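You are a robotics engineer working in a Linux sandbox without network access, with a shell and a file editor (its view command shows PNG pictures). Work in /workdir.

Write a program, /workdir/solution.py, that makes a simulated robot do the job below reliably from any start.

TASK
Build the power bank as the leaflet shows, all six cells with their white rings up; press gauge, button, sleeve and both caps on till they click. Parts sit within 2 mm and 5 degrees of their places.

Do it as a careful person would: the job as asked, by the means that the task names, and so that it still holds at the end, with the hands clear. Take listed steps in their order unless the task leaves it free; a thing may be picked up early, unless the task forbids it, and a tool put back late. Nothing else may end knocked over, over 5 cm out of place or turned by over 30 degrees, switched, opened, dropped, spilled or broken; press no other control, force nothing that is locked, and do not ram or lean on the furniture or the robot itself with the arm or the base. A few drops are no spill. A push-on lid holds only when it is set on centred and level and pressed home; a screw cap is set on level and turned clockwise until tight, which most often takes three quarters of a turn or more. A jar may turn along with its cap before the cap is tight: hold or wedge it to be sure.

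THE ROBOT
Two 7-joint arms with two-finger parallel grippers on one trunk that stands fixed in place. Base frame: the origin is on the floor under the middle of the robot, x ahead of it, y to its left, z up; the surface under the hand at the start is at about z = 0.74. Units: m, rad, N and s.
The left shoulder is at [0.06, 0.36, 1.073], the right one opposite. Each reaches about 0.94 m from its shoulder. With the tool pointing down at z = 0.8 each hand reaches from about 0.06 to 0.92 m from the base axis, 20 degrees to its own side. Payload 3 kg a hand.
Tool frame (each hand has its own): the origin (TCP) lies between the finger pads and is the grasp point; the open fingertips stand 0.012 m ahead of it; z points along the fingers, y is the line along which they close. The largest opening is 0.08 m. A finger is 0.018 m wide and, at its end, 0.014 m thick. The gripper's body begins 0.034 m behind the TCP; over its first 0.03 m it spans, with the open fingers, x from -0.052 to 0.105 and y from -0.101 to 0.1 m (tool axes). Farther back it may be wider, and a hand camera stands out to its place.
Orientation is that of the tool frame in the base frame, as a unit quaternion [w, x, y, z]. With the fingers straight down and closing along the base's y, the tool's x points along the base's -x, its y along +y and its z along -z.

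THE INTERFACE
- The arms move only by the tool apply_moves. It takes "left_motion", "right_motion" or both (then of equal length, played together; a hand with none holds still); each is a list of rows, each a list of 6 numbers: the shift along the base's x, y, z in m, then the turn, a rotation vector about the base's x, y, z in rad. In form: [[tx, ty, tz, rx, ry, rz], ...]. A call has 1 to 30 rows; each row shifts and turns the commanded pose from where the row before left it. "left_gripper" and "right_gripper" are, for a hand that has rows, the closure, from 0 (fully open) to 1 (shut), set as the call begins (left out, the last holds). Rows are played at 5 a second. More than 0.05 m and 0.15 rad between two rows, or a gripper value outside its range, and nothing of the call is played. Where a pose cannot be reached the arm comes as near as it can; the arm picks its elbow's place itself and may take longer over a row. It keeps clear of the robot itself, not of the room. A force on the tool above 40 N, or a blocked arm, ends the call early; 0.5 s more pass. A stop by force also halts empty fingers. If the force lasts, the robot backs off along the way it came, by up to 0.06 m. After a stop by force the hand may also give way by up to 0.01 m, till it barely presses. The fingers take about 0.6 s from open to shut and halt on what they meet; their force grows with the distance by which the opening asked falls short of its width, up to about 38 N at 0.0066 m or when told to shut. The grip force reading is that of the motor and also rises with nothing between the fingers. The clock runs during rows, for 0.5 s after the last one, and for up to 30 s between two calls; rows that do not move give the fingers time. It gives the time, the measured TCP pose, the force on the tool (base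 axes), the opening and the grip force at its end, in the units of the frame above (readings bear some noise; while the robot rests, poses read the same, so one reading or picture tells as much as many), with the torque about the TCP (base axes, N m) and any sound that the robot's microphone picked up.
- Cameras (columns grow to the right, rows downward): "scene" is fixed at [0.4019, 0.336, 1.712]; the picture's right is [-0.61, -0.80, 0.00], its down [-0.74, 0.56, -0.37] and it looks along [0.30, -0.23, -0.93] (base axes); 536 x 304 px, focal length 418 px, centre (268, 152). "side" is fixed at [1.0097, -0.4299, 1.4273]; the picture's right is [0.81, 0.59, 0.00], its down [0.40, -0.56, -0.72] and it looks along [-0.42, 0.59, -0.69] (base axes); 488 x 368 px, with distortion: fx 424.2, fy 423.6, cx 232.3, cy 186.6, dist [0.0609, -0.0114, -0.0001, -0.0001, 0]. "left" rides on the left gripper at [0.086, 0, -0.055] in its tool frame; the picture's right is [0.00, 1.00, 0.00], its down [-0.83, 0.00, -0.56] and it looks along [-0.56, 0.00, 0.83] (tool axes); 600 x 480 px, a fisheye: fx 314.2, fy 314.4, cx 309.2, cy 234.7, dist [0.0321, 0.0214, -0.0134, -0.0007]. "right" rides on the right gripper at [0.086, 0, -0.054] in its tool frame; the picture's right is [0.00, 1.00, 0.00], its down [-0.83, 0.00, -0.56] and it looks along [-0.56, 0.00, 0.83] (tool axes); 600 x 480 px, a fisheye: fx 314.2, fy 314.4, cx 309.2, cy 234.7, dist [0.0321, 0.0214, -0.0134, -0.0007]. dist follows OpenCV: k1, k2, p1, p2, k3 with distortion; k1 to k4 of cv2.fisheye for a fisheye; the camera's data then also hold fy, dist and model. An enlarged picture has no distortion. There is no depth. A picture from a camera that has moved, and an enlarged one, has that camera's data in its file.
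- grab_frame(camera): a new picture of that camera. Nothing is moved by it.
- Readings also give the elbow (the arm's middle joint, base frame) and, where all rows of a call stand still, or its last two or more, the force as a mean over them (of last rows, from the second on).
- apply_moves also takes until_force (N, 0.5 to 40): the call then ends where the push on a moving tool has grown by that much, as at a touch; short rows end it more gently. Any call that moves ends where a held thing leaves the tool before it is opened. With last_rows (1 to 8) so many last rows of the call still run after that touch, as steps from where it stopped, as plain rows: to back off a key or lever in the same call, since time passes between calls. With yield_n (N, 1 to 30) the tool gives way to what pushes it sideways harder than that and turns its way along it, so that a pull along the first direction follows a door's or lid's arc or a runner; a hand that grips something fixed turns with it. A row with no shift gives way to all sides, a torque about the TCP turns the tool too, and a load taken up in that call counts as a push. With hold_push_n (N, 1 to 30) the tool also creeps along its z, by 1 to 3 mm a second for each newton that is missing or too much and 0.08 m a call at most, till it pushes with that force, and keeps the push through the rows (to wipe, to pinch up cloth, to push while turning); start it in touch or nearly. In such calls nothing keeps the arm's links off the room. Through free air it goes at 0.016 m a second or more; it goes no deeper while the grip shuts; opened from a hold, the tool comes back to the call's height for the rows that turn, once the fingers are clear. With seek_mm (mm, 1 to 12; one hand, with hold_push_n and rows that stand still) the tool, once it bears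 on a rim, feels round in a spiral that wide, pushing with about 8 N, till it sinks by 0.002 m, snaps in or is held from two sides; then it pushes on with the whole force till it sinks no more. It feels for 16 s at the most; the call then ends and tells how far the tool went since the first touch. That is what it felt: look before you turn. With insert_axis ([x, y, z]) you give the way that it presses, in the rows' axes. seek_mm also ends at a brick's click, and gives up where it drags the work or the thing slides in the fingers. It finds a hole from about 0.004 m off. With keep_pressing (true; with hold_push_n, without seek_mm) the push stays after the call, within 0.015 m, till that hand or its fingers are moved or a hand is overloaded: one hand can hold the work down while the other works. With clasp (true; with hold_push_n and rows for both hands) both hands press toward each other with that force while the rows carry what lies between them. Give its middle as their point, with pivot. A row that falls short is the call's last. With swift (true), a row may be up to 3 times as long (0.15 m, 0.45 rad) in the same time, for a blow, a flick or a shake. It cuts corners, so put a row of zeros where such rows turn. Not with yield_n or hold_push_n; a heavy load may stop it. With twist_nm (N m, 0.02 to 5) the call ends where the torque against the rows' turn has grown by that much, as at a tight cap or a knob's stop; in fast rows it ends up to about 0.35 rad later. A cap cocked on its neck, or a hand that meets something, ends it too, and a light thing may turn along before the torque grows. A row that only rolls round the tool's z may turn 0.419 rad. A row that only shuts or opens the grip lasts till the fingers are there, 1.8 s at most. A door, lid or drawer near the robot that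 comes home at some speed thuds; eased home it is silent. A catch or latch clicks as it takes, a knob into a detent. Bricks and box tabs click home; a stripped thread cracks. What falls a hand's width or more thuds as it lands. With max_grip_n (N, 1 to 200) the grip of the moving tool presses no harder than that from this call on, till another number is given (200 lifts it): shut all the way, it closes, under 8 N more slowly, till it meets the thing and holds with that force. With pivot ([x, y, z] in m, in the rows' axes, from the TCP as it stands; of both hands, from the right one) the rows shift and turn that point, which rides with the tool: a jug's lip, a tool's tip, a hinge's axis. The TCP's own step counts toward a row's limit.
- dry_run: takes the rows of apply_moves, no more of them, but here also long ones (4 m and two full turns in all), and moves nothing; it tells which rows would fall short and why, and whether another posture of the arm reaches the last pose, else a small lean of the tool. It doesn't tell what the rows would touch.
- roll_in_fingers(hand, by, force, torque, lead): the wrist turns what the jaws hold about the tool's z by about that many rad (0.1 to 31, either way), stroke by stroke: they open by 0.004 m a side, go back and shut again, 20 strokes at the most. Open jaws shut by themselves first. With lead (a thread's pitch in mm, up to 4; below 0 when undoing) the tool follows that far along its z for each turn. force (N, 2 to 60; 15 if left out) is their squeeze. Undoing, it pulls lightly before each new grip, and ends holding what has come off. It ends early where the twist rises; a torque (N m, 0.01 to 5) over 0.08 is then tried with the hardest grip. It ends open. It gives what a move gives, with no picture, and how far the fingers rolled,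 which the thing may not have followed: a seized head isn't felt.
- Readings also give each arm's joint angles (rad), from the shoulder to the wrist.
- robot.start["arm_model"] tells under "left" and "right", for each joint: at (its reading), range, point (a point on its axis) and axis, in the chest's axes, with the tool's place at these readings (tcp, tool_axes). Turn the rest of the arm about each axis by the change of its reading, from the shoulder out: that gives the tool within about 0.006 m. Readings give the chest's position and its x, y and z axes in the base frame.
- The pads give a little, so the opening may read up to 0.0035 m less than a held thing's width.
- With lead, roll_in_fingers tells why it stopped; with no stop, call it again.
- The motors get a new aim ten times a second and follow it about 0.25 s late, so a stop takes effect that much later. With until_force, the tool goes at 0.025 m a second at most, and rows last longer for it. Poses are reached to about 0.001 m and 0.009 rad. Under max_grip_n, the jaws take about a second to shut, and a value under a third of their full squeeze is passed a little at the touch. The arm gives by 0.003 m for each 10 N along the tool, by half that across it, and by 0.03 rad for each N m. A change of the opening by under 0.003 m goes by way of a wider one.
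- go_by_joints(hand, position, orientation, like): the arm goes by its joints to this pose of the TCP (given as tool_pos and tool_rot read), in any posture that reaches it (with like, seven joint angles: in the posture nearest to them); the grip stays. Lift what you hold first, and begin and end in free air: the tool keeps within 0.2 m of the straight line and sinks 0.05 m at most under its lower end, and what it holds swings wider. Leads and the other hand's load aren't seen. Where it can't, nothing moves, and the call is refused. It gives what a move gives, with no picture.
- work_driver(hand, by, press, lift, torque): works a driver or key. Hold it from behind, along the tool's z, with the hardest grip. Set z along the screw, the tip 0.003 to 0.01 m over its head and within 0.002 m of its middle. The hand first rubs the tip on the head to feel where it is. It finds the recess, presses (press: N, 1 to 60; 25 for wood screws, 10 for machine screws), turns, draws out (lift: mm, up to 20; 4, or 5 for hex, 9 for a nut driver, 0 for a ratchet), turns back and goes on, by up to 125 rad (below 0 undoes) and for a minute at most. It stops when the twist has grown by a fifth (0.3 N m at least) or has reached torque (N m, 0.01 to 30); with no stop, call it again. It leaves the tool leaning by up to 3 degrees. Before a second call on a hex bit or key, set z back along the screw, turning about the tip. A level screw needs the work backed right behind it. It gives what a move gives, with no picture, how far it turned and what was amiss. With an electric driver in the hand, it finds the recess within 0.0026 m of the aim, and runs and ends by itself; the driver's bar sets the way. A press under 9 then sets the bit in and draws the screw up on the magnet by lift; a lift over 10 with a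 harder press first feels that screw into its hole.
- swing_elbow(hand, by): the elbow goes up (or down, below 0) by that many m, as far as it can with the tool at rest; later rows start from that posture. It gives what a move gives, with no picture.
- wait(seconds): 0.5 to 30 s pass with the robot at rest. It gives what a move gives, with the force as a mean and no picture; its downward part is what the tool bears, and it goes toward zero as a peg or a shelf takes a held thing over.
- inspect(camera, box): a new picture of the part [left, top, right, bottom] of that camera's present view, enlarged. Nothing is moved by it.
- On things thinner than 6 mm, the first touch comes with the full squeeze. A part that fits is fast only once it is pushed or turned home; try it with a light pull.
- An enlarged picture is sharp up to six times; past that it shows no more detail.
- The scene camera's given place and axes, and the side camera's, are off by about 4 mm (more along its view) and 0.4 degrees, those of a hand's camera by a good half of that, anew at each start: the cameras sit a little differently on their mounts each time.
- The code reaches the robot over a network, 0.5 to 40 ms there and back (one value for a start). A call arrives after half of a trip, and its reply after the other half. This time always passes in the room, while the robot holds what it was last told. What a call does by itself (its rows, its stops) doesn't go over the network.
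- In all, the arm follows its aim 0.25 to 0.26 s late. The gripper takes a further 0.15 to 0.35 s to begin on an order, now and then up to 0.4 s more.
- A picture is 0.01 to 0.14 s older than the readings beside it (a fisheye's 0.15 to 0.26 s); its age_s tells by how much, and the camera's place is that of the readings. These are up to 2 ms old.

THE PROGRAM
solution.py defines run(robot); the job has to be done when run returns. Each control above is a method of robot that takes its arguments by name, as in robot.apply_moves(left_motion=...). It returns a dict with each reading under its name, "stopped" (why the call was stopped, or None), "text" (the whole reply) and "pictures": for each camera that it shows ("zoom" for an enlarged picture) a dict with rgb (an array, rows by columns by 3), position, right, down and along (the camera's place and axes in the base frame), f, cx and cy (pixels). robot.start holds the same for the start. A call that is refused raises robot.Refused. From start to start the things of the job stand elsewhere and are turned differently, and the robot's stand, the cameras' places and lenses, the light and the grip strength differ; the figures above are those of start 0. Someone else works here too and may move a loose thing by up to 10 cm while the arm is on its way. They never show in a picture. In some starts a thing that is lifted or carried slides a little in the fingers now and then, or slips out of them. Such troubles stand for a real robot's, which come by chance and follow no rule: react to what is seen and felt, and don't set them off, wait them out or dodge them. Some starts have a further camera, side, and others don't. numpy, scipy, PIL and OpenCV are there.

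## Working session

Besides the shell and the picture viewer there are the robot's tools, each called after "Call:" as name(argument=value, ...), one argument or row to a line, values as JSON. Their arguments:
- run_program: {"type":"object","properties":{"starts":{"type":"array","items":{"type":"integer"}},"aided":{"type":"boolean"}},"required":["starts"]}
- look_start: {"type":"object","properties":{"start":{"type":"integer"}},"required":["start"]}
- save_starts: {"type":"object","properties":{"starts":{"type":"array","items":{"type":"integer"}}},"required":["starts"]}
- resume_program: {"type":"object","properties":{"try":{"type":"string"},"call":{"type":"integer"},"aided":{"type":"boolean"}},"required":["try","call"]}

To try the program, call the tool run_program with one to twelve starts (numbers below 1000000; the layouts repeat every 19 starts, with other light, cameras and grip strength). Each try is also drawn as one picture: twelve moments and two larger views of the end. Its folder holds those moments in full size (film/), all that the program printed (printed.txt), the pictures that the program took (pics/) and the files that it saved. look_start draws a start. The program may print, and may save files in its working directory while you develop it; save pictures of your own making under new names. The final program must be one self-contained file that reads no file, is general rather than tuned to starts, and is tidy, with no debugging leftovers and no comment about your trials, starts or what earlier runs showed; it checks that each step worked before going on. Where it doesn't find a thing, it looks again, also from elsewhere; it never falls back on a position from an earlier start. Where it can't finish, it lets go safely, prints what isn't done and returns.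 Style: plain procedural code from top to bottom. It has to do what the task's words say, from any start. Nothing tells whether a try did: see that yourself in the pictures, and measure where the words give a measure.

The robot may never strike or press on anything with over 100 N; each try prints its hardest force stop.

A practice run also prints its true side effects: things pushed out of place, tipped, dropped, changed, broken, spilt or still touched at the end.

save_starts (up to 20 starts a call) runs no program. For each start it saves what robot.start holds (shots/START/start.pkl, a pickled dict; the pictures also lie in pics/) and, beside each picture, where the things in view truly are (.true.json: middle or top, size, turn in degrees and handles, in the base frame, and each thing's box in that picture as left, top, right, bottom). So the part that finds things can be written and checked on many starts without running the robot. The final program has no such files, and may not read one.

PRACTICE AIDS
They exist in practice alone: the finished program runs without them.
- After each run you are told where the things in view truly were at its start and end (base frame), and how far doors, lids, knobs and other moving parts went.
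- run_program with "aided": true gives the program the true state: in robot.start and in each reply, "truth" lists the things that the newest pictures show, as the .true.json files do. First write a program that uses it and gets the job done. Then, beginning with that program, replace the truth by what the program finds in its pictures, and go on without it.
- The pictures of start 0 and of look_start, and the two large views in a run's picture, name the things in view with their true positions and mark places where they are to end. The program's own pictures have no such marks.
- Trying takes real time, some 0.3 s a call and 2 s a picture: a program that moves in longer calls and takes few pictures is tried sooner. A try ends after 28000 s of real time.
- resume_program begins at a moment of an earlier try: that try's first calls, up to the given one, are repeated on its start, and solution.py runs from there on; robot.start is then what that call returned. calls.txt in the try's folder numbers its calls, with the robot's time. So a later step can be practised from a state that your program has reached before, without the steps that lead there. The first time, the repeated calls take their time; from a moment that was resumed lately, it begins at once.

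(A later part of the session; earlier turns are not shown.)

```bash
cd /workdir && cat src/p8*.py && cat src/p3*.py
```

```text
# ---------------------------------------------------------------- the job

def new_step(name, base, place, mouth, grips, turns=(0, 180), rest=0.0, clear=0.0, leeway=3.0, push=10.0, guides=None,
             clicks=False):
    """A step of the leaflet; lengths in mm.

    The part goes to that place of its base. Mouth, rest and clear are heights over this seat: where it begins to go in,
    where the fingers let it go, and where it is clear of the stack. It may slide in the fingers by the leeway, and they
    push it in with that force at the most. The guides are the parts by which its seat is found.
    """
    seats = np.array([pose(np.array(place) * MM, yawed(np.radians(yaw))) for yaw in turns])
    return {"name": name, "base": base, "seats": seats, "mouth": mouth * MM, "rest": rest * MM, "clear": max(clear, mouth) * MM,
            "leeway": leeway * MM, "push": push, "grips": [upright_grip(*grip) for grip in grips], "guides": guides or [base],
            "clicks": clicks}


def edge_grips(width, length, *heights):
    return [(0, 0, tips, yaw, size, 0.5 * number + (yaw == 0))
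            for number, tips in enumerate(heights) for yaw, size in ((90, width), (0, length))]


def leaflet_steps():
    """The cells go in in an order, and with the fingers turned and set off, so that these pass the cells already there."""
    cells = [(-10.5, 0, 180, 0), (10.5, 0, 0, 2), (-10.5, 21, 90, 2), (-10.5, -21, -90, 2), (10.5, 21, 45, 5), (10.5, -21, -45, 5)]
    green = new_step("green", "foot", (0, 0, 3), 7, edge_grips(44, 65, -0.3, 0.5), rest=7.5, leeway=2)
    return [
        {"name": "foot", "next": green},
        green,
        new_step("grey", "foot", (0, 0, 4.9), 5.1, edge_grips(44, 65, 6.5), leeway=2),
        *[new_step("cell", "grey", (x, y, 1.6), 10, [(offset, 0, 49, 0, 18.3)], turns=[outward], leeway=2.5)
          for x, y, outward, offset in cells],
        new_step("red", "grey", (0, 0, 58.6), 8, edge_grips(44, 65, 1.8, 5.8), guides=["cell", "grey"], leeway=5),
        new_step("yellow", "red", (0, 0, 9.6), 5.6, edge_grips(43, 64, -0.8, 0.4), rest=0.8, leeway=2),
        new_step("blue", "red", (0, 0, 10.7), 4.5, [(0, 23, 5.5, 90, 15.4), (0, 23, 5.5, 0, 8, 1), (0, 0, 0.4, 90, 43, 2)],
                 guides=["red", "yellow"]),
        new_step("gauge", "blue", (0, 0, 1.6), 2, [(0, 0, 3.5, 90, 26), (0, 0, 5.8, 90, 26, 0.7)], leeway=2, clicks=True),
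        new_step("button", "blue", (*SWITCH_PLACE, 4.8), 2.7, [(0, 0, 2.5, 0, 10), (0, 0, 5.8, 0, 10, 0.7)],
                 turns=(90, 270), leeway=2, clicks=True),
        new_step("sleeve", "foot", (0, 0, 4), 6, edge_grips(52.3, 73.3, 66), clear=87, leeway=8, clicks=True),
        new_step("top cap", "sleeve", (0, 0, 76), 10.5, edge_grips(52.2, 73.2, 4), rest=1.3, leeway=3.5, push=5, clicks=True),
        new_step("dust cap", "blue", (*PORT_PLACE, 6.2), 6.5, [(0, 0, 10.5, 90, 12), (0, 0, 10.5, 0, 4, 1)],
                 rest=1.7, push=7, guides=["blue", "top cap"], clicks=True),
    ]


def is_in_reach(plan):
    """Asks the arm whether it can follow a plan, and notes the pose that it can't take."""
    hand, goals = plan["hand"], []
    for frame in (grip_frame(plan), plan["goal"] @ plan["grip"]["tool"]):
        goals += [shifted(frame, 0.07 * UP), frame, shifted(frame, 0.07 * UP)]
        if not reaches(hand, goals):
            STATE["failures"].append((hand, frame, 5.0))
            return False
    return True


def do_step(step):
    """Moves things till the step's part is in its place."""
    for _ in range(24):
        targets = [thing for thing in loose_things() if thing["name"] == step["name"]]
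        plan = next_transfer(step, targets) if targets else None
        if not plan:
            unexamined = [thing for thing in targets if "views" not in thing]
            if not unexamined:
                STATE["unsure"] = True
                raise Trouble(f"there is no way to take the {step['name']}" if targets else f"the {step['name']} was not found")
            examine_anyhow(unexamined[0])
            continue
        hand, thing = plan["hand"], plan["thing"]
        use(hand)
        if not is_in_reach(plan):
            continue
        STATE["trying"] = [(hand, grip_frame(plan), 0.7)]
        if not any(view["hand"] == hand for view in thing.get("views", [])):
            go_over(hand, thing, grip_frame(plan), opening_for(plan["grip"]["width"], plan["margin"]))
            examine(hand, thing)
            continue
        take(plan)
        if "seat" in plan:
            insert(step, plan)
            return
        set_down(plan["goal"], plan["put_margin"])
        if thing["name"] == step["name"] == "foot" and tilt_of(thing["pose"]) < 0.1:
            go_over(hand, thing, tool(hand))
            examine(hand, thing)
            if thing["flat"] and tilt_of(thing["pose"]) < 0.1:
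                thing["step"] = step
                STATE["stack"].append(thing)
                return
    raise Trouble(f"the {step['name']} doesn't come nearer to its place")


def free_hand():
    """Sets down what is held on a free place: flat, or else with the tool leaning as it did when it took it."""
    held = STATE["held"]
    hand, thing, maps = held["hand"], held["thing"], obstacles(things_at_rest())
    move(hand, [[shifted(tool(hand), 0.015 * UP)]], 5 * MM)
    maps[TIGHT] = np.where(maps[TIGHT] < TABLE_Z + 6 * MM, maps[TIGHT] - 3 * MM, maps[TIGHT])
    axis = np.argmax(np.abs(thing["pose"][2, :3]))
    for upward in (np.eye(3)[axis] * np.sign(thing["pose"][2, axis]), held["up"] @ held["grip"][:3, :3]):
        pick = {"hand": hand, "grip": {"tool": inverse(held["grip"]), "width": held["width"]}, "cost": 0.0}
        for plan in transfers([pick], *free_places(thing, upward, STATE["things"], []), maps):
            if reaches(hand, [plan["goal"] @ pick["grip"]["tool"]]):
                return set_down(plan["goal"], plan["put_margin"])
    raise Trouble(f"there is no free place for the {thing['name']}")


def clear_hands():
    """Leaves both hands empty and away from the table."""
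    for attempt in range(4):
        try:
            if STATE["held"] and attempt < 3:
                free_hand()
            elif STATE["held"]:
                STATE["unsure"], hand = True, STATE["held"]["hand"]
                lower(hand, tool(hand)[2, 3] - TABLE_Z, 3, 4 * MM)
                let_go(hand, TIGHT)
            for hand in (STATE["hand"], other(STATE["hand"])):
                go_home(hand)
            return
        except (Trouble, STATE["robot"].Refused) as trouble:
            print(f"While clearing the hands: {trouble}.")


def steps_left(steps):
    return without(steps, *[thing["step"] for thing in STATE["stack"]])


def build(steps):
    """Does the steps in their order, each again after a setback, till they are done or one has failed too often."""
    setbacks = {id(step): 0 for step in steps}
    while steps_left(steps) and max(setbacks.values()) < 7:
        step = steps_left(steps)[0]
        try:
            if STATE["unsure"] or setbacks[id(step)] > 1:
                survey()
                step = steps_left(steps)[0]
            do_step(step)
            print(f"The {step['name']} is in place.")
        except (Trouble, STATE["robot"].Refused) as trouble:
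            print(f"Trouble with the {step['name']}: {trouble}.")
            setbacks[id(step)] += 1
            STATE["failures"] += STATE.pop("trying", [])
            clear_hands()


def run(robot):
    begin(robot)
    for hand in HANDS:
        move(hand, [[HOME[hand]]], opening=0.08)
        calibrate(hand)
    steps = leaflet_steps()
    build(steps)
    clear_hands()
    left = ", ".join(step["name"] for step in steps_left(steps))
    print(f"Not done: {left}." if left else "The power bank is built.")
# ---------------------------------------------------------------- the arms

SHOULDER = {"left": np.array([0.06, 0.36, 1.073]), "right": np.array([0.06, -0.36, 1.073])}
SIDE = {"left": 1.0, "right": -1.0}
HOME = {hand: pose([0.40, SIDE[hand] * 0.45, 1.02], DOWN) for hand in HANDS}
UPPER_ARM, FOREARM, WRIST_OFFSET, WRIST_RADIUS = 0.3266, 0.3928, 0.088, 0.06
EASY_POSTURE = [0.0, -0.57, -0.2, 2.75, -0.15, 0.95, -0.15]
STILL = [0.0] * 6


def other(hand):
    return "right" if hand == "left" else "left"


def reading(hand, name):
    return np.array(STATE["reply"][f"{hand}_{name}"])


def tool(hand):
    w, x, y, z = reading(hand, "tool_rot")
    return pose(reading(hand, "tool_pos"), Rotation.from_quat([x, y, z, w]).as_matrix())


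def arm_shape(hand, frames):
    """For tool poses: the place of the flange, that of the wrist, and the direction of the forearm."""
    along = frames[..., :3, 2]
    wrist = flange = frames[..., :3, 3] - 0.207 * along
    for _ in range(5):
        span = wrist - SHOULDER[hand]
        distance, out = norm(span), unit(span)
        cosine = (FOREARM ** 2 + distance ** 2 - UPPER_ARM ** 2) / (2 * FOREARM * distance)
        dip = (np.arccos(np.clip(cosine, -1, 1)) + 0.2116)[..., None]
        forearm = out * np.cos(dip) - unit(UP - out * out[..., 2:]) * np.sin(dip)
        wrist = flange - WRIST_OFFSET * unit(forearm - along * np.sum(forearm * along, -1, keepdims=True))
    return flange, wrist, forearm


def strain(hand, frames):
    """How hard tool poses are for an arm: under 1 where it is at ease, infinite where they are out of its reach."""
    flange, wrist, forearm = arm_shape(hand, frames)
    along, ahead, across = frames[..., :3, 2], -frames[..., :3, 0], flange - wrist
    roll = wrapped(0.785 - SIDE[hand] * np.arctan2(np.sum(np.cross(across, ahead) * along, -1), np.sum(across * ahead, -1)))
    distance, bend = norm(wrist - SHOULDER[hand]), np.sum(forearm * along, -1)
    effort = 1.5 * (np.abs(roll) > 2.62) + (bend > 0.97) + (distance > 0.714) + 15 * np.maximum(distance - 0.66, 0)
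    return np.where((distance < 0.719) & (distance > 0.3), effort, np.inf)


def wrist_points(hand, frames):
    """For tool poses: where the middles of the wrist and of the forearm's end may be, whichever way the wrist bends."""
    flange, wrist, forearm = arm_shape(hand, frames)
    along, out = frames[..., :3, 2], unit((flange - SHOULDER[hand]) * [1, 1, 0])
    across = out - (along - UP) * np.sum(out * along, -1, keepdims=True) / (1 - along[..., 2:])
    return np.stack([flange, wrist, wrist - 0.1 * forearm, flange - WRIST_OFFSET * across], -2)


def tool_angles(hand, frame):
    """The tool's lean from straight down, and its yaw counted the way the last joint has to turn."""
    lean = swing(-UP, frame[:3, 2])
    level = turn(-lean) @ frame[:3, :3] @ DOWN
    out = frame[:3, 3] - SHOULDER[hand]
    middle = np.arctan2(out[1], out[0]) - SIDE[hand] * 0.785
    return lean, middle + wrapped(np.arctan2(level[1, 0], level[0, 0]) - middle)


def between(hand, start, goal, stride=0.04, twist=0.14):
    """Tool poses that lead from one pose to another, the last one included."""
    (lean0, yaw0), (lean1, yaw1) = tool_angles(hand, start), tool_angles(hand, goal)
    shift = goal[:3, 3] - start[:3, 3]
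    count = int(np.ceil(max(norm(shift) / stride, (abs(yaw1 - yaw0) + norm(lean1 - lean0)) / twist, 1)))
    return [pose(start[:3, 3] + part * shift,
                 turn(lean0 + part * (lean1 - lean0)) @ yawed(yaw0 + part * (yaw1 - yaw0)) @ DOWN)
            for part in np.arange(1, count + 1) / count]


def rows_through(start, frames):
    rows = []
    for frame in frames:
        rows.append(np.r_[frame[:3, 3] - start[:3, 3], rotvec(frame[:3, :3] @ start[:3, :3].T)])
        start = frame
    return rows


def note(reply):
    """Keeps the readings of a reply, and counts the joints that have snapped together and not popped apart."""
    sounds = " ".join(line for line in reply["text"].splitlines() if "heard" in line)
    STATE["clicks"] += sounds.count("snap") - sounds.count("pop")
    if "left_tool_pos" in reply:
        STATE["reply"] = reply
    return reply


def reaches(hand, goals):
    """Whether the arm can go through these poses from where it is."""
    frames = [STATE["aim"][hand]]
    for goal in goals:
        frames += between(hand, frames[-1], goal, 0.2, 0.7)
    rows = [row.tolist() for row in rows_through(frames[0], frames[1:])][:30]
    return "fall short" not in STATE["robot"].dry_run(**{f"{hand}_motion": rows})["text"]


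def send(hand, rows, opening=None, **options):
    """Plays rows, and keeps track of the pose that the arm was last told to take and of what it holds."""
    if opening is not None:
        options[f"{hand}_gripper"] = float(np.clip(1 - opening / 0.08, 0, 1))
    options[f"{hand}_motion"] = [[float(value) for value in row] for row in rows]
    reply = note(STATE["robot"].apply_moves(**options))
    now, aims = tool(hand), [STATE["aim"][hand]]
    for row in np.repeat(np.array(rows) / 10, 10, 0):
        aims.append(pose(aims[-1][:3, 3] + row[:3], turn(row[3:]) @ aims[-1][:3, :3]))
    aim = min(aims[::-1], key=lambda each: norm(each[:3, 3] - now[:3, 3])) if reply["stopped"] else aims[-1]
    shift, twist = now[:3, 3] - aim[:3, 3], rotvec(now[:3, :3] @ aim[:3, :3].T)
    weight = 1.0 if norm(shift) > 2.5 * MM or norm(twist) > 0.03 else 0.25
    if not reply["stopped"] and norm(reading(hand, "contact_force")) > 6:
        weight = 0.0
    STATE["aim"][hand] = pose(aim[:3, 3] + weight * shift, turn(weight * twist) @ aim[:3, :3])
    held = STATE["held"]
    if held and held["hand"] == hand:
        held["thing"]["pose"] = now @ held["grip"]
        if reading(hand, "finger_gap") < max(held["width"] - 6 * MM, held["width"] / 4):
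            STATE.update(held=None, unsure=True)
            raise Trouble(f"the {held['thing']['name']} is not between the fingers")
    return reply["stopped"]


def play(hand, rows, opening=None, **options):
    """Plays any number of rows, up to a stop, and tells what stopped them."""
    for first in range(0, len(rows), 30):
        stopped = send(hand, rows[first:first + 30], opening if first == 0 else None, **options)
        if stopped:
            return stopped
    return None


def is_at(hand, goal, distance=3 * MM, angle=0.03):
    miss = inverse(goal) @ tool(hand)
    return norm(miss[:3, 3]) < distance and norm(rotvec(miss[:3, :3])) < angle


def move(hand, legs, stride=0.04, opening=None, **options):
    """Goes through the legs, each a list of poses, with a pause after each, and checks that the tool got to the end."""
    for _ in range(3):
        rows, frames = [], [STATE["aim"][hand]]
        for leg in legs:
            frames = frames[-1:]
            for goal in leg:
                frames += between(hand, frames[-1], goal, stride)
            rows += rows_through(frames[0], frames[1:]) + [STILL]
        stopped = play(hand, rows + [STILL], opening, **options)
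        if stopped:
            STATE["unsure"] = True
            raise Trouble(f"the {hand} arm was stopped: {stopped}")
        if is_at(hand, frames[-1]):
            return
        if not is_at(hand, frames[-1], 0.03, 0.2):
            break
        legs, opening = [frames[-1:]], None
    raise Trouble(f"the {hand} arm fell short")


def settle(hand, goal, across, height):
    """Brings the tool within these distances of a pose close by, in small steps."""
    for _ in range(14):
        now = tool(hand)
        shift, twist = goal[:3, 3] - now[:3, 3], rotvec(goal[:3, :3] @ now[:3, :3].T)
        if np.abs(shift[:2]).max() < across and abs(shift[2]) < height and abs(twist[2]) < across / 0.04:
            break
        send(hand, [0.6 * np.r_[shift, twist], STILL])


def lower(hand, depth, force, stride=0.8 * MM):
    """Goes down by that much at the most, till the push has grown by that force; tells whether it has."""
    count = int(np.ceil(max(depth, 0.1 * MM) / stride))
    return bool(play(hand, [[0, 0, -max(depth, 0) / count, 0, 0, 0]] * count + [STILL] * 2, until_force=force))


def bear_down(hand, limit, floor=0.0):
    """Pushes down in small steps, giving way sideways, till a click, that force or that height of the tool."""
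    clicks = STATE["clicks"]
    for _ in range(30):
        force = reading(hand, "contact_force")
        if STATE["clicks"] != clicks or force[2] > limit or tool(hand)[2, 3] < floor:
            return
        send(hand, [[*(0.1 * MM * force[:2]), -0.6 * MM, 0, 0, 0], STILL])


def is_wound(hand):
    """Whether the arm has wound itself far round about its upper arm or its forearm."""
    return np.abs(reading(hand, "joint angles")[[0, 2, 4]]).max() > 1.8


def unwind(hand):
    """Brings an arm to its waiting place in an easy posture."""
    note(STATE["robot"].go_by_joints(hand=hand, position=HOME[hand][:3, 3].tolist(), orientation=[0, 0, 1, 0],
                                     like=EASY_POSTURE))
    STATE["aim"][hand] = tool(hand)


# ---------------------------------------------------------------- the cameras

def camera_frame(picture):
    axes = np.array([picture["right"], picture["down"], picture["along"]]).T
    return pose(picture["position"], Rotation.from_matrix(axes).as_matrix())


def lens_pixels(hand, frame, points):
    """Where points lie in the whole picture of a hand camera with the tool at that pose."""
    lens = STATE["lens"][hand]
    local = into(frame @ STATE["mount"][hand], points)
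    radius = np.maximum(norm(local[:, :2]), 1e-9)
    angle = np.arctan2(radius, local[:, 2])
    if lens.get("model") == "fisheye":
        spread = angle * (1 + sum(k * angle ** (2 * i + 2) for i, k in enumerate(lens["dist"])))
    else:
        spread = np.tan(np.minimum(angle, 1.4))
    return [lens["cx"], lens["cy"]] + lens["f"] * local[:, :2] * (spread / radius)[:, None]


def shoot(hand, points):
    """An enlarged picture of the region of these points."""
    pixels = lens_pixels(hand, tool(hand), points)
    size = STATE["lens"][hand]["rgb"].shape[1::-1]
    low, high = pixels.min(0), pixels.max(0)
    grow = np.maximum(100 - (high - low), 0) / 2
    low, high = np.maximum(low - grow, 0), np.minimum(high + grow, size)
    if (high - low).min() < 30:
        raise Trouble(f"the {hand} camera doesn't see the place")
    box = [int(value) for value in np.r_[low, high]]
    picture = note(STATE["robot"].inspect(camera=hand, box=box))["pictures"]["zoom"]
    return {"rgb": picture["rgb"], "f": picture["f"], "centre": np.array([picture["cx"], picture["cy"]]),
            "hand": hand, "gap": float(reading(hand, "finger_gap")),
            "tool": camera_frame(picture) @ inverse(STATE["given_mount"][hand])}


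def look(hand, things, margin=6 * MM):
    return shoot(hand, np.vstack([corners(thing) + margin * unit(corners(thing) - middle(thing)) for thing in things]))


def begin(robot):
    STATE.clear()
    STATE.update(robot=robot, reply=robot.start, aim={}, lens={}, mount={}, given_mount={}, white={}, clicks=0,
                 surveys=0, things=[], stack=[], held=None, hand="left", unsure=True, mistakes=[], failures=[])
    for hand in HANDS:
        picture = robot.start["pictures"].get(hand) or robot.grab_frame(camera=hand)["pictures"][hand]
        STATE["aim"][hand] = tool(hand)
        STATE["lens"][hand] = picture
        STATE["mount"][hand] = STATE["given_mount"][hand] = inverse(tool(hand)) @ camera_frame(picture)
```

```bash
cd /workdir && cat src/p6*.py
```

```text
# ---------------------------------------------------------------- planning how to take a thing and where to put it

def sides(width, length, height):
    return [(0, y, height, 90, width) for y in (0, -18, 18)] + [(0, 0, height, 0, length)]


# Where each part can be pinched: the point, the yaw of the fingers (0: closing along its y), and its width there.
PINCHES = {
    "foot": sides(48, 69, 7), "green": sides(44, 65, 1), "grey": sides(44, 65, 6), "red": sides(44, 65, 5),
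    "yellow": sides(43, 64, 1), "top cap": sides(52.2, 73.2, 5), "sleeve": sides(52.3, 73.3, 72) + [(0, 0, 40, 90, 52.3)],
    "cell": [(0, 0, height, 0, 18.3) for height in (10, 32, 55)],
    "blue": [(0, 23, 8, 90, 15.4), (0, 23, 8, 0, 8), (0, 0, 1, 90, 43)],
    "gauge": [(0, 0, 5, 90, 26), (0, 0, 5, 0, 12)],
    "button": [(0, 0, 5, 0, 10)],
    "dust cap": [(0, 0, 13, 90, 12), (0, 0, 13, 0, 4), (0, 0, 8, 90, 19), (0, 0, 8, 0, 12)],
}
# The tilts (degrees) at which a part can be let go: from those up to 45 it falls upright, at the others it lies.
RELEASES = {"cell": (0, 90), "sleeve": (0, 15, 90), "gauge": (0, 15, 30, 90, 118), "button": (0, 15, 28, 90, 118),
            "dust cap": (0, 7, 62, 90, 117)}
HALF_TURN = pose(rotation=yawed(np.pi))
PAD_POINTS = grid(np.arange(-8.25, 9, 1.5), [0], np.arange(-3.75, 12, 1.5)) * MM
TIGHT, ROOMY, PASSING = 3 * MM, 6 * MM, 13 * MM


def is_round(thing):
    return KINDS[thing["name"]][1] == 0


def loose_things():
    return [thing for thing in without(STATE["things"], *STATE["stack"]) if thing["name"] not in SQUARELY]


def upright_grip(x, y, tips, yaw, width, cost=0.0):
    """A grip from above: the tool's pose in the part's frame, with the fingertips at that height."""
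    frame = pose(np.array([x, y, tips + 12]) * MM, yawed(np.radians(yaw)) @ DOWN)
    return {"tool": frame, "centre": frame[:3, 3], "width": width * MM, "cost": cost}


@lru_cache(maxsize=None)
def pinches_of(name):
    """All grips at a part's pinches, leaning or not, that get enough of it between the pads, grouped by their direction."""
    shape, groups = SHAPES[name], []
    points = some(shape["cloud"], 400)
    offsets = grid(np.arange(-8, 9, 2), [0], np.arange(-14, -3, 0.75)) * MM
    for *centre, yaw, width in PINCHES[name]:
        for lean in np.arange(48) * np.pi / 24:
            rotation = yawed(np.radians(yaw)) @ turn([0, lean, 0]) @ DOWN
            places = np.array(centre) * MM + offsets @ rotation.T
            pads = places[:, None] + (PAD_POINTS + [0, (width / 2 - 0.6) * MM, 0]) @ rotation.T
            area = 2.25 * np.sum(stuff(shape, pads) > 0, 1)
            room = box_distance(gripper_boxes((width + 2) * MM), (points - places[:, None]) @ rotation).min(1)
            costs = 1.4 - np.sqrt(np.minimum(area / 150, 1)) + 20 * np.abs(offsets[:, 0]) + (width > 62) + norm(np.array(centre[:2])) / 60
            fine = (area > 8) & (room > 0.4 * MM)
            groups.append((np.array(centre) * MM, width * MM, rotation, places[fine], offsets[fine, 0], costs[fine]))
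    return groups


def leaning_grips(thing, upward):
    """Grips that keep the fingers off the table, both as the thing lies and with that direction of it up.

    For each direction these are the best grip, the best that clears a tray's edge, and those set off to either side.
    """
    ups, grips = np.array([thing["pose"][2, :3], upward]), []
    floors = (thing["shape"]["cloud"] @ ups.T).min(0)
    for centre, width, rotation, places, offsets, costs in pinches_of(thing["name"]):
        if (ups @ rotation[:, 2]).max() < -0.17 and len(places):
            tips = grid([-9, 9], np.array([-1, 1]) * (width / MM / 2 + 17), [12]) * MM @ rotation.T
            clearance = ((places[:, None] + tips) @ ups.T - floors).min(1)
            costs = costs - np.minimum(clearance.min(1) / (6 * MM), 0.4)
            choices = [(clearance.min(1) > 0.45 * MM) & (clearance[:, 0] > rise) & side
                       for rise in (0, 5.6 * MM) for side in (True, offsets < -3 * MM, offsets > 3 * MM)]
            grips += [{"tool": pose(places[best], rotation), "centre": centre, "width": width, "cost": costs[best]}
                      for best in {np.argmin(costs + 9 * ~choice) for choice in choices if choice.any()}]
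    return grips


def opening_for(width, margin):
    return min(0.08, width + 2 * margin)


@lru_cache(maxsize=200)
def gripper_points(width, margin):
    """Points on the gripper, open for that width, and on the way that its fingers close; each with the room it needs."""
    boxes, points = gripper_boxes(opening_for(width, margin)), []
    boxes[:3, 0, 1] = width / 2
    for number, (low, high) in enumerate(boxes):
        box = grid(*[np.linspace(a, b, int((b - a) / (5 * MM if number < 2 else 14 * MM)) + 2) for a, b in zip(low, high)])
        box = box[((box == low) | (box == high)).any(1)]
        room = np.full((len(box), 1), 0.35 * MM if number == 0 else 1.2 * margin)
        points += [np.c_[box, room], np.c_[box * [1, -1, 1], room]]
    return np.vstack(points)


def headroom(heights, frames, points):
    """For each tool pose, how far the points stay over the heights, beyond the room that they need."""
    if len(frames) > 400:
        return np.r_[headroom(heights, frames[:400], points), headroom(heights, frames[400:], points)]
    placed = frames[:, :3].astype(np.float32) @ np.r_[points[:, :3].T, np.ones((1, len(points)))].astype(np.float32)
    return (placed[:, 2] - points[:, 3] - heights_at(heights, placed.swapaxes(1, 2))).min(1)


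def wrist_room(hand, frames, maps):
    points = wrist_points(hand, frames)
    return (points[..., 2] - WRIST_RADIUS - heights_at(maps["wrist"], points)).min(1)


def tray_corners():
    return np.vstack([corners(thing) for thing in STATE["things"] if "tray" in thing["name"]])


def obstacles(things):
    """Maps of the heights over which the fingers, with either margin, and the wrist have to stay."""
    heights = ground(things)
    maps = {margin: widened(heights, spread) for margin, spread in ((TIGHT, TIGHT / 2), (ROOMY, ROOMY), (PASSING, PASSING))}
    heights[:ground_cells(tray_corners() - 0.07)[:, 0].min()] = 0
    return maps | dict(wrist=cv2.dilate(heights, np.ones((round(2 * WRIST_RADIUS / GROUND_PITCH) + 1,) * 2)))


def pose_costs(hand, frames, width, maps):
    """How awkward each tool pose is, infinite where it is out of reach or the gripper would hit something.

    Also gives the margin by which the fingers may open there.
    """
    costs = np.maximum(strain(hand, frames), strain(hand, frames + pose([0, 0, 0.07]) - np.eye(4)))
    fine, margins = np.isfinite(costs) & (wrist_room(hand, frames, maps) > 0), np.zeros(len(frames))
    sight = np.c_[np.linspace([25, 0, -3], [86, 0, -70], 8) * MM, np.zeros(8)]
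    for margin, extra in ((TIGHT, sight[:0]), (ROOMY, sight)):
        for points in (gripper_points(width, margin)[::23], np.vstack([gripper_points(width, margin), extra])):
            fine[fine] = headroom(maps[margin], frames[fine], points) > 0
        margins[fine] = margin
    outward = unit((frames[:, :3, 3] - SHOULDER[hand]) * [1, 1, 0])
    costs += 3 * (1 + frames[:, 2, 2]) + (margins < ROOMY) + 0.1 * np.sum(frames[:, :3, 0] * outward, 1)
    for failed_hand, failed, weight in STATE["failures"]:
        alike = (norm(frames[:, :3, 3] - failed[:3, 3]) < 0.02) & (np.sum(frames[:, :3, :3] * failed[:3, :3], (1, 2)) > 2.8)
        costs += weight * alike * (hand == failed_hand)
    return np.where(margins > 0, costs, np.inf), margins


def picks(thing, grips, maps, twists=(0,)):
    """The ways to take a thing with one of the grips, the best first.

    The fingers may come down turned against a standing thing: by one of the twists, or by any angle if it is round.
    """
    standing, found = abs(thing["pose"][2, 2]) > 0.95, []
    angles = np.array([0] if not standing else np.arange(24) * np.pi / 12 if is_round(thing) else twists)
    askew, turns = (angles != 0) & (not is_round(thing)), np.array([pose(rotation=yawed(angle)) for angle in angles])
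    for width in {grip["width"] for grip in grips}:
        group = [dict(grip, tool=grip["tool"] @ flip) for grip in grips if grip["width"] == width for flip in (np.eye(4), HALF_TURN)]
        axes = [pose(grip["centre"] * (not is_round(thing))) for grip in group]
        spins = np.array([axis @ turns @ inverse(axis) for axis in axes])
        frames = thing["pose"] @ spins @ np.array([grip["tool"] for grip in group])[:, None]
        for hand in HANDS:
            costs, margins = [each.reshape(len(group), -1) for each in pose_costs(hand, frames.reshape(-1, 4, 4), width, maps)]
            costs[:, askew] += np.where((margins[:, askew] == ROOMY) & (width < 0.06), 1.5, np.inf)
            found += [{"thing": thing, "hand": hand, "grip": grip, "spin": spins[row, best], "margin": margins[row, best],
                       "cost": costs[row, best] + grip["cost"] + 0.2 * (hand != STATE["hand"])}
                      for row, (grip, best) in enumerate(zip(group, costs.argmin(1))) if np.isfinite(costs[row, best])]
    return sorted(found, key=lambda pick: pick["cost"])


def transfers(ways, goals, goal_costs, maps):
    """The ways to take a thing, each completed by those of the goals that it can be brought to, the best first."""
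    plans = []
    for pick in ways:
        if len(plans) < 150 and len(goals):
            costs, margins = pose_costs(pick["hand"], goals @ pick["grip"]["tool"], pick["grip"]["width"], maps)
            costs += goal_costs + pick["cost"]
            plans += [dict(pick, goal=goals[best], put_margin=margins[best], cost=costs[best])
                      for best in np.argsort(costs)[:10] if np.isfinite(costs[best])]
    return sorted(plans, key=lambda plan: plan["cost"])


def member(name):
    return next(thing for thing in STATE["stack"] if thing["name"] == name)


def insertions(step, thing, things, base=None):
    """The ways to take a thing from where it lies straight to its seat."""
    if tilt_of(thing["pose"]) > 0.35 or "seats" not in step:
        return []
    base, others = base or member(step["base"]), without(things, thing)
    goals = base["pose"] @ step["seats"]
    if thing["name"] == "top cap":
        goals = goals[goals[:, :3, 1] @ member("blue")["pose"][:3, 1] > 0]
    plans = transfers(picks(thing, step["grips"], obstacles(others)), goals, 0, obstacles(without(others, *STATE["stack"])))
    return [dict(plan, seat=inverse(base["pose"]) @ plan["goal"]) for plan in plans]


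def distances_from(mask):
    return cv2.distanceTransform((~mask).astype(np.uint8), cv2.DIST_L2, 5) * GROUND_PITCH


def free_places(thing, upward, things, keep_from):
    """Poses, with that direction of the thing up, on free and flat places that both arms reach well; and their costs."""
    heights, lying = ground(without(things, thing)), resting(thing["name"], turn(swing(upward, UP)), 0)
    outline = np.vstack([cloud(lying)[::3], corners(lying) + 5 * MM * unit(corners(lying) * [1, 1, 0])]) * [1, 1, 0]
    hull = cv2.convexHull(ground_cells(tray_corners())[:, ::-1].astype(np.int32))
    area = cv2.fillConvexPoly(np.zeros(GROUND_SIZE, np.uint8), hull, 1)
    free = distances_from((widened(heights, GROUND_PITCH) > heights + MM) | (heights > TABLE_Z + 6 * MM) | (area == 0))
    places = (grid(*map(np.arange, GROUND_SIZE)).reshape(*GROUND_SIZE, 2) + 0.5) * GROUND_PITCH + GROUND_LOW
    reach = np.maximum(*[norm(places - SHOULDER[hand][:2]) for hand in HANDS])
    costs = 12 * np.maximum(reach - 0.72, 0) + 15 * np.maximum(norm(outline).max() + 0.025 - free, 0) \
        + 10 * np.maximum(0.125 - distances_from(heights > TABLE_Z + 0.035), 0)
    for point, distance in keep_from + [(place, 0.05) for name, place in STATE["mistakes"] if name == "place"]:
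        costs += 60 * np.maximum(distance - norm(places - point[:2]), 0)
    costs[free < np.ptp(outline[:, :2], axis=0).min() / 2] = np.inf
    goals, goal_costs = [], []
    for number in range(24):
        cell = np.unravel_index(costs.argmin(), GROUND_SIZE)
        for yaw in (np.arange(12) + number % 2 / 2) * np.pi / 6 if np.isfinite(costs[cell]) and len(goals) < 100 else []:
            frame = pose([*places[cell], heights[cell]], yawed(yaw))
            if np.ptp(heights_at(heights, out_of(frame, outline))) < MM:
                goals.append(frame @ lying["pose"])
                goal_costs.append(costs[cell])
        costs[norm(places - places[cell]) < 0.03 + len(goals) * 0.4 * MM] = np.inf
    return np.array(goals), np.array(goal_costs)


def releases(thing):
    return RELEASES.get(thing["name"], (0, 15, 30, 45))[:None if tilt_of(thing["pose"]) > 0.15 else 1]


def stagings(thing, things, tilt, keep_from):
    """The ways to set a thing down on a free place with that tilt (degrees), the best first."""
    up, plans, maps = thing["pose"][2, :3], [], obstacles(without(things, thing))
    for way in [unit(up * [1, 1, 0])] if up[2] > -0.94 or not tilt else np.vstack([np.eye(3)[:2], -np.eye(3)[:2]]):
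        upward = np.sin(np.radians(tilt)) * way + np.cos(np.radians(tilt)) * UP
        ways = picks(thing, leaning_grips(thing, upward), maps, (0, -0.3, 0.3))
        plans += transfers(ways, *free_places(thing, upward, things, keep_from), maps) if ways else []
    return sorted(plans, key=lambda plan: plan["cost"])


def settled(thing, frame):
    """The thing as it comes to rest when it is let go in that pose."""
    thing = dict(thing, pose=frame)
    if tilt_of(frame) > 0.8:
        return thing
    return dict(thing, pose=pose([*middle(thing)[:2], cloud(thing)[:, 2].min()], yawed(yaw_of(frame))))


def distinct(plans, weight):
    """The first of these plans for each goal; a turn counts with that weight against a shift."""
    kept = []
    for plan in plans:
        if all(norm(((plan["goal"] - each["goal"]) * [weight, weight, weight, 1]).ravel()) > 0.03 for each in kept):
            kept.append(plan)
    return kept


def step_nearer(step, thing, things, tilts):
    """A transfer to a free place after which the thing can go to its seat, or at least lies nearer to upright."""
    others, now = without(things, thing), np.degrees(tilt_of(thing["pose"]))
    keep_from = room_for_later_parts(things) if "next" in step else []
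    for tilt in tilts:
        plans = distinct(stagings(thing, things, tilt, keep_from), 0.1)[:12]
        for plan in plans:
            later = settled(thing, plan["goal"])
            if tilt > 45:
                leads_on = tilt < now - 20 or step_nearer(step, later, others, [each for each in tilts if each < tilt - 20])
            elif "next" in step:
                leads_on = plan["cost"] < plans[0]["cost"] + 1.5 and any(
                    insertions(step["next"], each, others, later) for each in others if each["name"] == step["next"]["name"])
            else:
                leads_on = insertions(step, later, others)
            if leads_on:
                return plan
        if plans and tilt <= 45 and "next" in step:
            return plans[0]
    return None


def points_over(upper, lower):
    points = cloud(upper)
    over = (stuff(lower["shape"], into(lower["pose"], points[:, None] - np.arange(1, 60)[:, None] * 0.8 * MM * UP)) > 0).any(1)
    return np.sum(over & (points[:, 2] > heights_at(ground([lower]), points) - MM))


def is_covered(thing, things):
    """Whether another loose thing lies on or over this one."""
    return any(points_over(each, thing) > max(12, points_over(thing, each))
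               for each in without(things, thing, *STATE["stack"]) if each["name"] not in SQUARELY
               and norm(middle(each) - middle(thing)) < each["shape"]["radius"] + thing["shape"]["radius"])


def room_for_later_parts(things):
    """Places, each with a distance, from which the power bank has to keep for the hand to get at the later parts."""
    places = [(middle(thing), 0.09) for thing in things if thing["name"] not in (*SQUARELY, "foot", "green", "grey", "cell")]
    return places + [(out_of(thing["pose"], np.array([0, y, 0])), distance) for thing in things if thing["name"] == "yellow"
                     for y, distance in ((-0.075, 0.095), (-0.04, 0.1), (0, 0.115), (0.04, 0.1), (0.075, 0.095))]


def plan_among(step, targets, things):
    """The best next transfer of one of the targets, if these were all the things: to its seat, or else nearer to that."""
    targets = [thing for thing in targets if not is_covered(thing, things)]
    seatings = [plan for thing in targets for plan in insertions(step, thing, things)[:1]]
    for thing in sorted(targets, key=lambda each: -tilt_of(each["pose"])):
        tilts = releases(thing) if not seatings else [0] if tilt_of(thing["pose"]) > 0.35 else []
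        plan = step_nearer(step, thing, things, tilts)
        if plan:
            return plan
    return min(seatings, key=lambda plan: plan["cost"] - 0.5 * ("views" in plan["thing"]), default=None)


def clearing(step, targets):
    """A transfer of a thing that is in the way of the targets or of their seat, to where it no longer is; or None."""
    things, places = STATE["things"], np.array([middle(thing) for thing in targets + STATE["stack"][:1]])
    in_the_way = sorted(without(loose_things(), targets[0]),
                        key=lambda thing: norm(places - middle(thing)).min() - 2 * cloud(thing)[:, 2].max())[:6]
    if not plan_among(step, targets, without(things, *in_the_way)):
        return None
    for thing in in_the_way[::-1]:
        if len(in_the_way) > 1 and plan_among(step, targets, without(things, *without(in_the_way, thing))):
            in_the_way = without(in_the_way, thing)
    for thing in [each for each in in_the_way if not is_covered(each, things)]:
        keep_from = [(place, 0.11 + thing["shape"]["radius"]) for place in places]
        for tilt in releases(thing):
            for plan in distinct(stagings(thing, things, tilt, keep_from), 0.01)[:4]:
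                if plan_among(step, targets, without(things, *in_the_way) + [settled(thing, plan["goal"])]):
                    return plan
    return None


def next_transfer(step, targets):
    """The next transfer for a step: of one of the targets, or else of a thing that is in the way; or None."""
    for thing in loose_things():
        if is_round(thing) and abs(thing["pose"][2, 2]) <= 0.95:
            thing["pose"] = thing["pose"] @ pose(rotation=yawed(np.arctan2(thing["pose"][2, 1], thing["pose"][2, 0])))
        if thing["name"] == "sleeve" and thing["pose"][2, 2] < -0.5:
            thing["pose"] = turned_over(thing, (180, 0, 0))
    return plan_among(step, targets, STATE["things"]) or clearing(step, targets)
```

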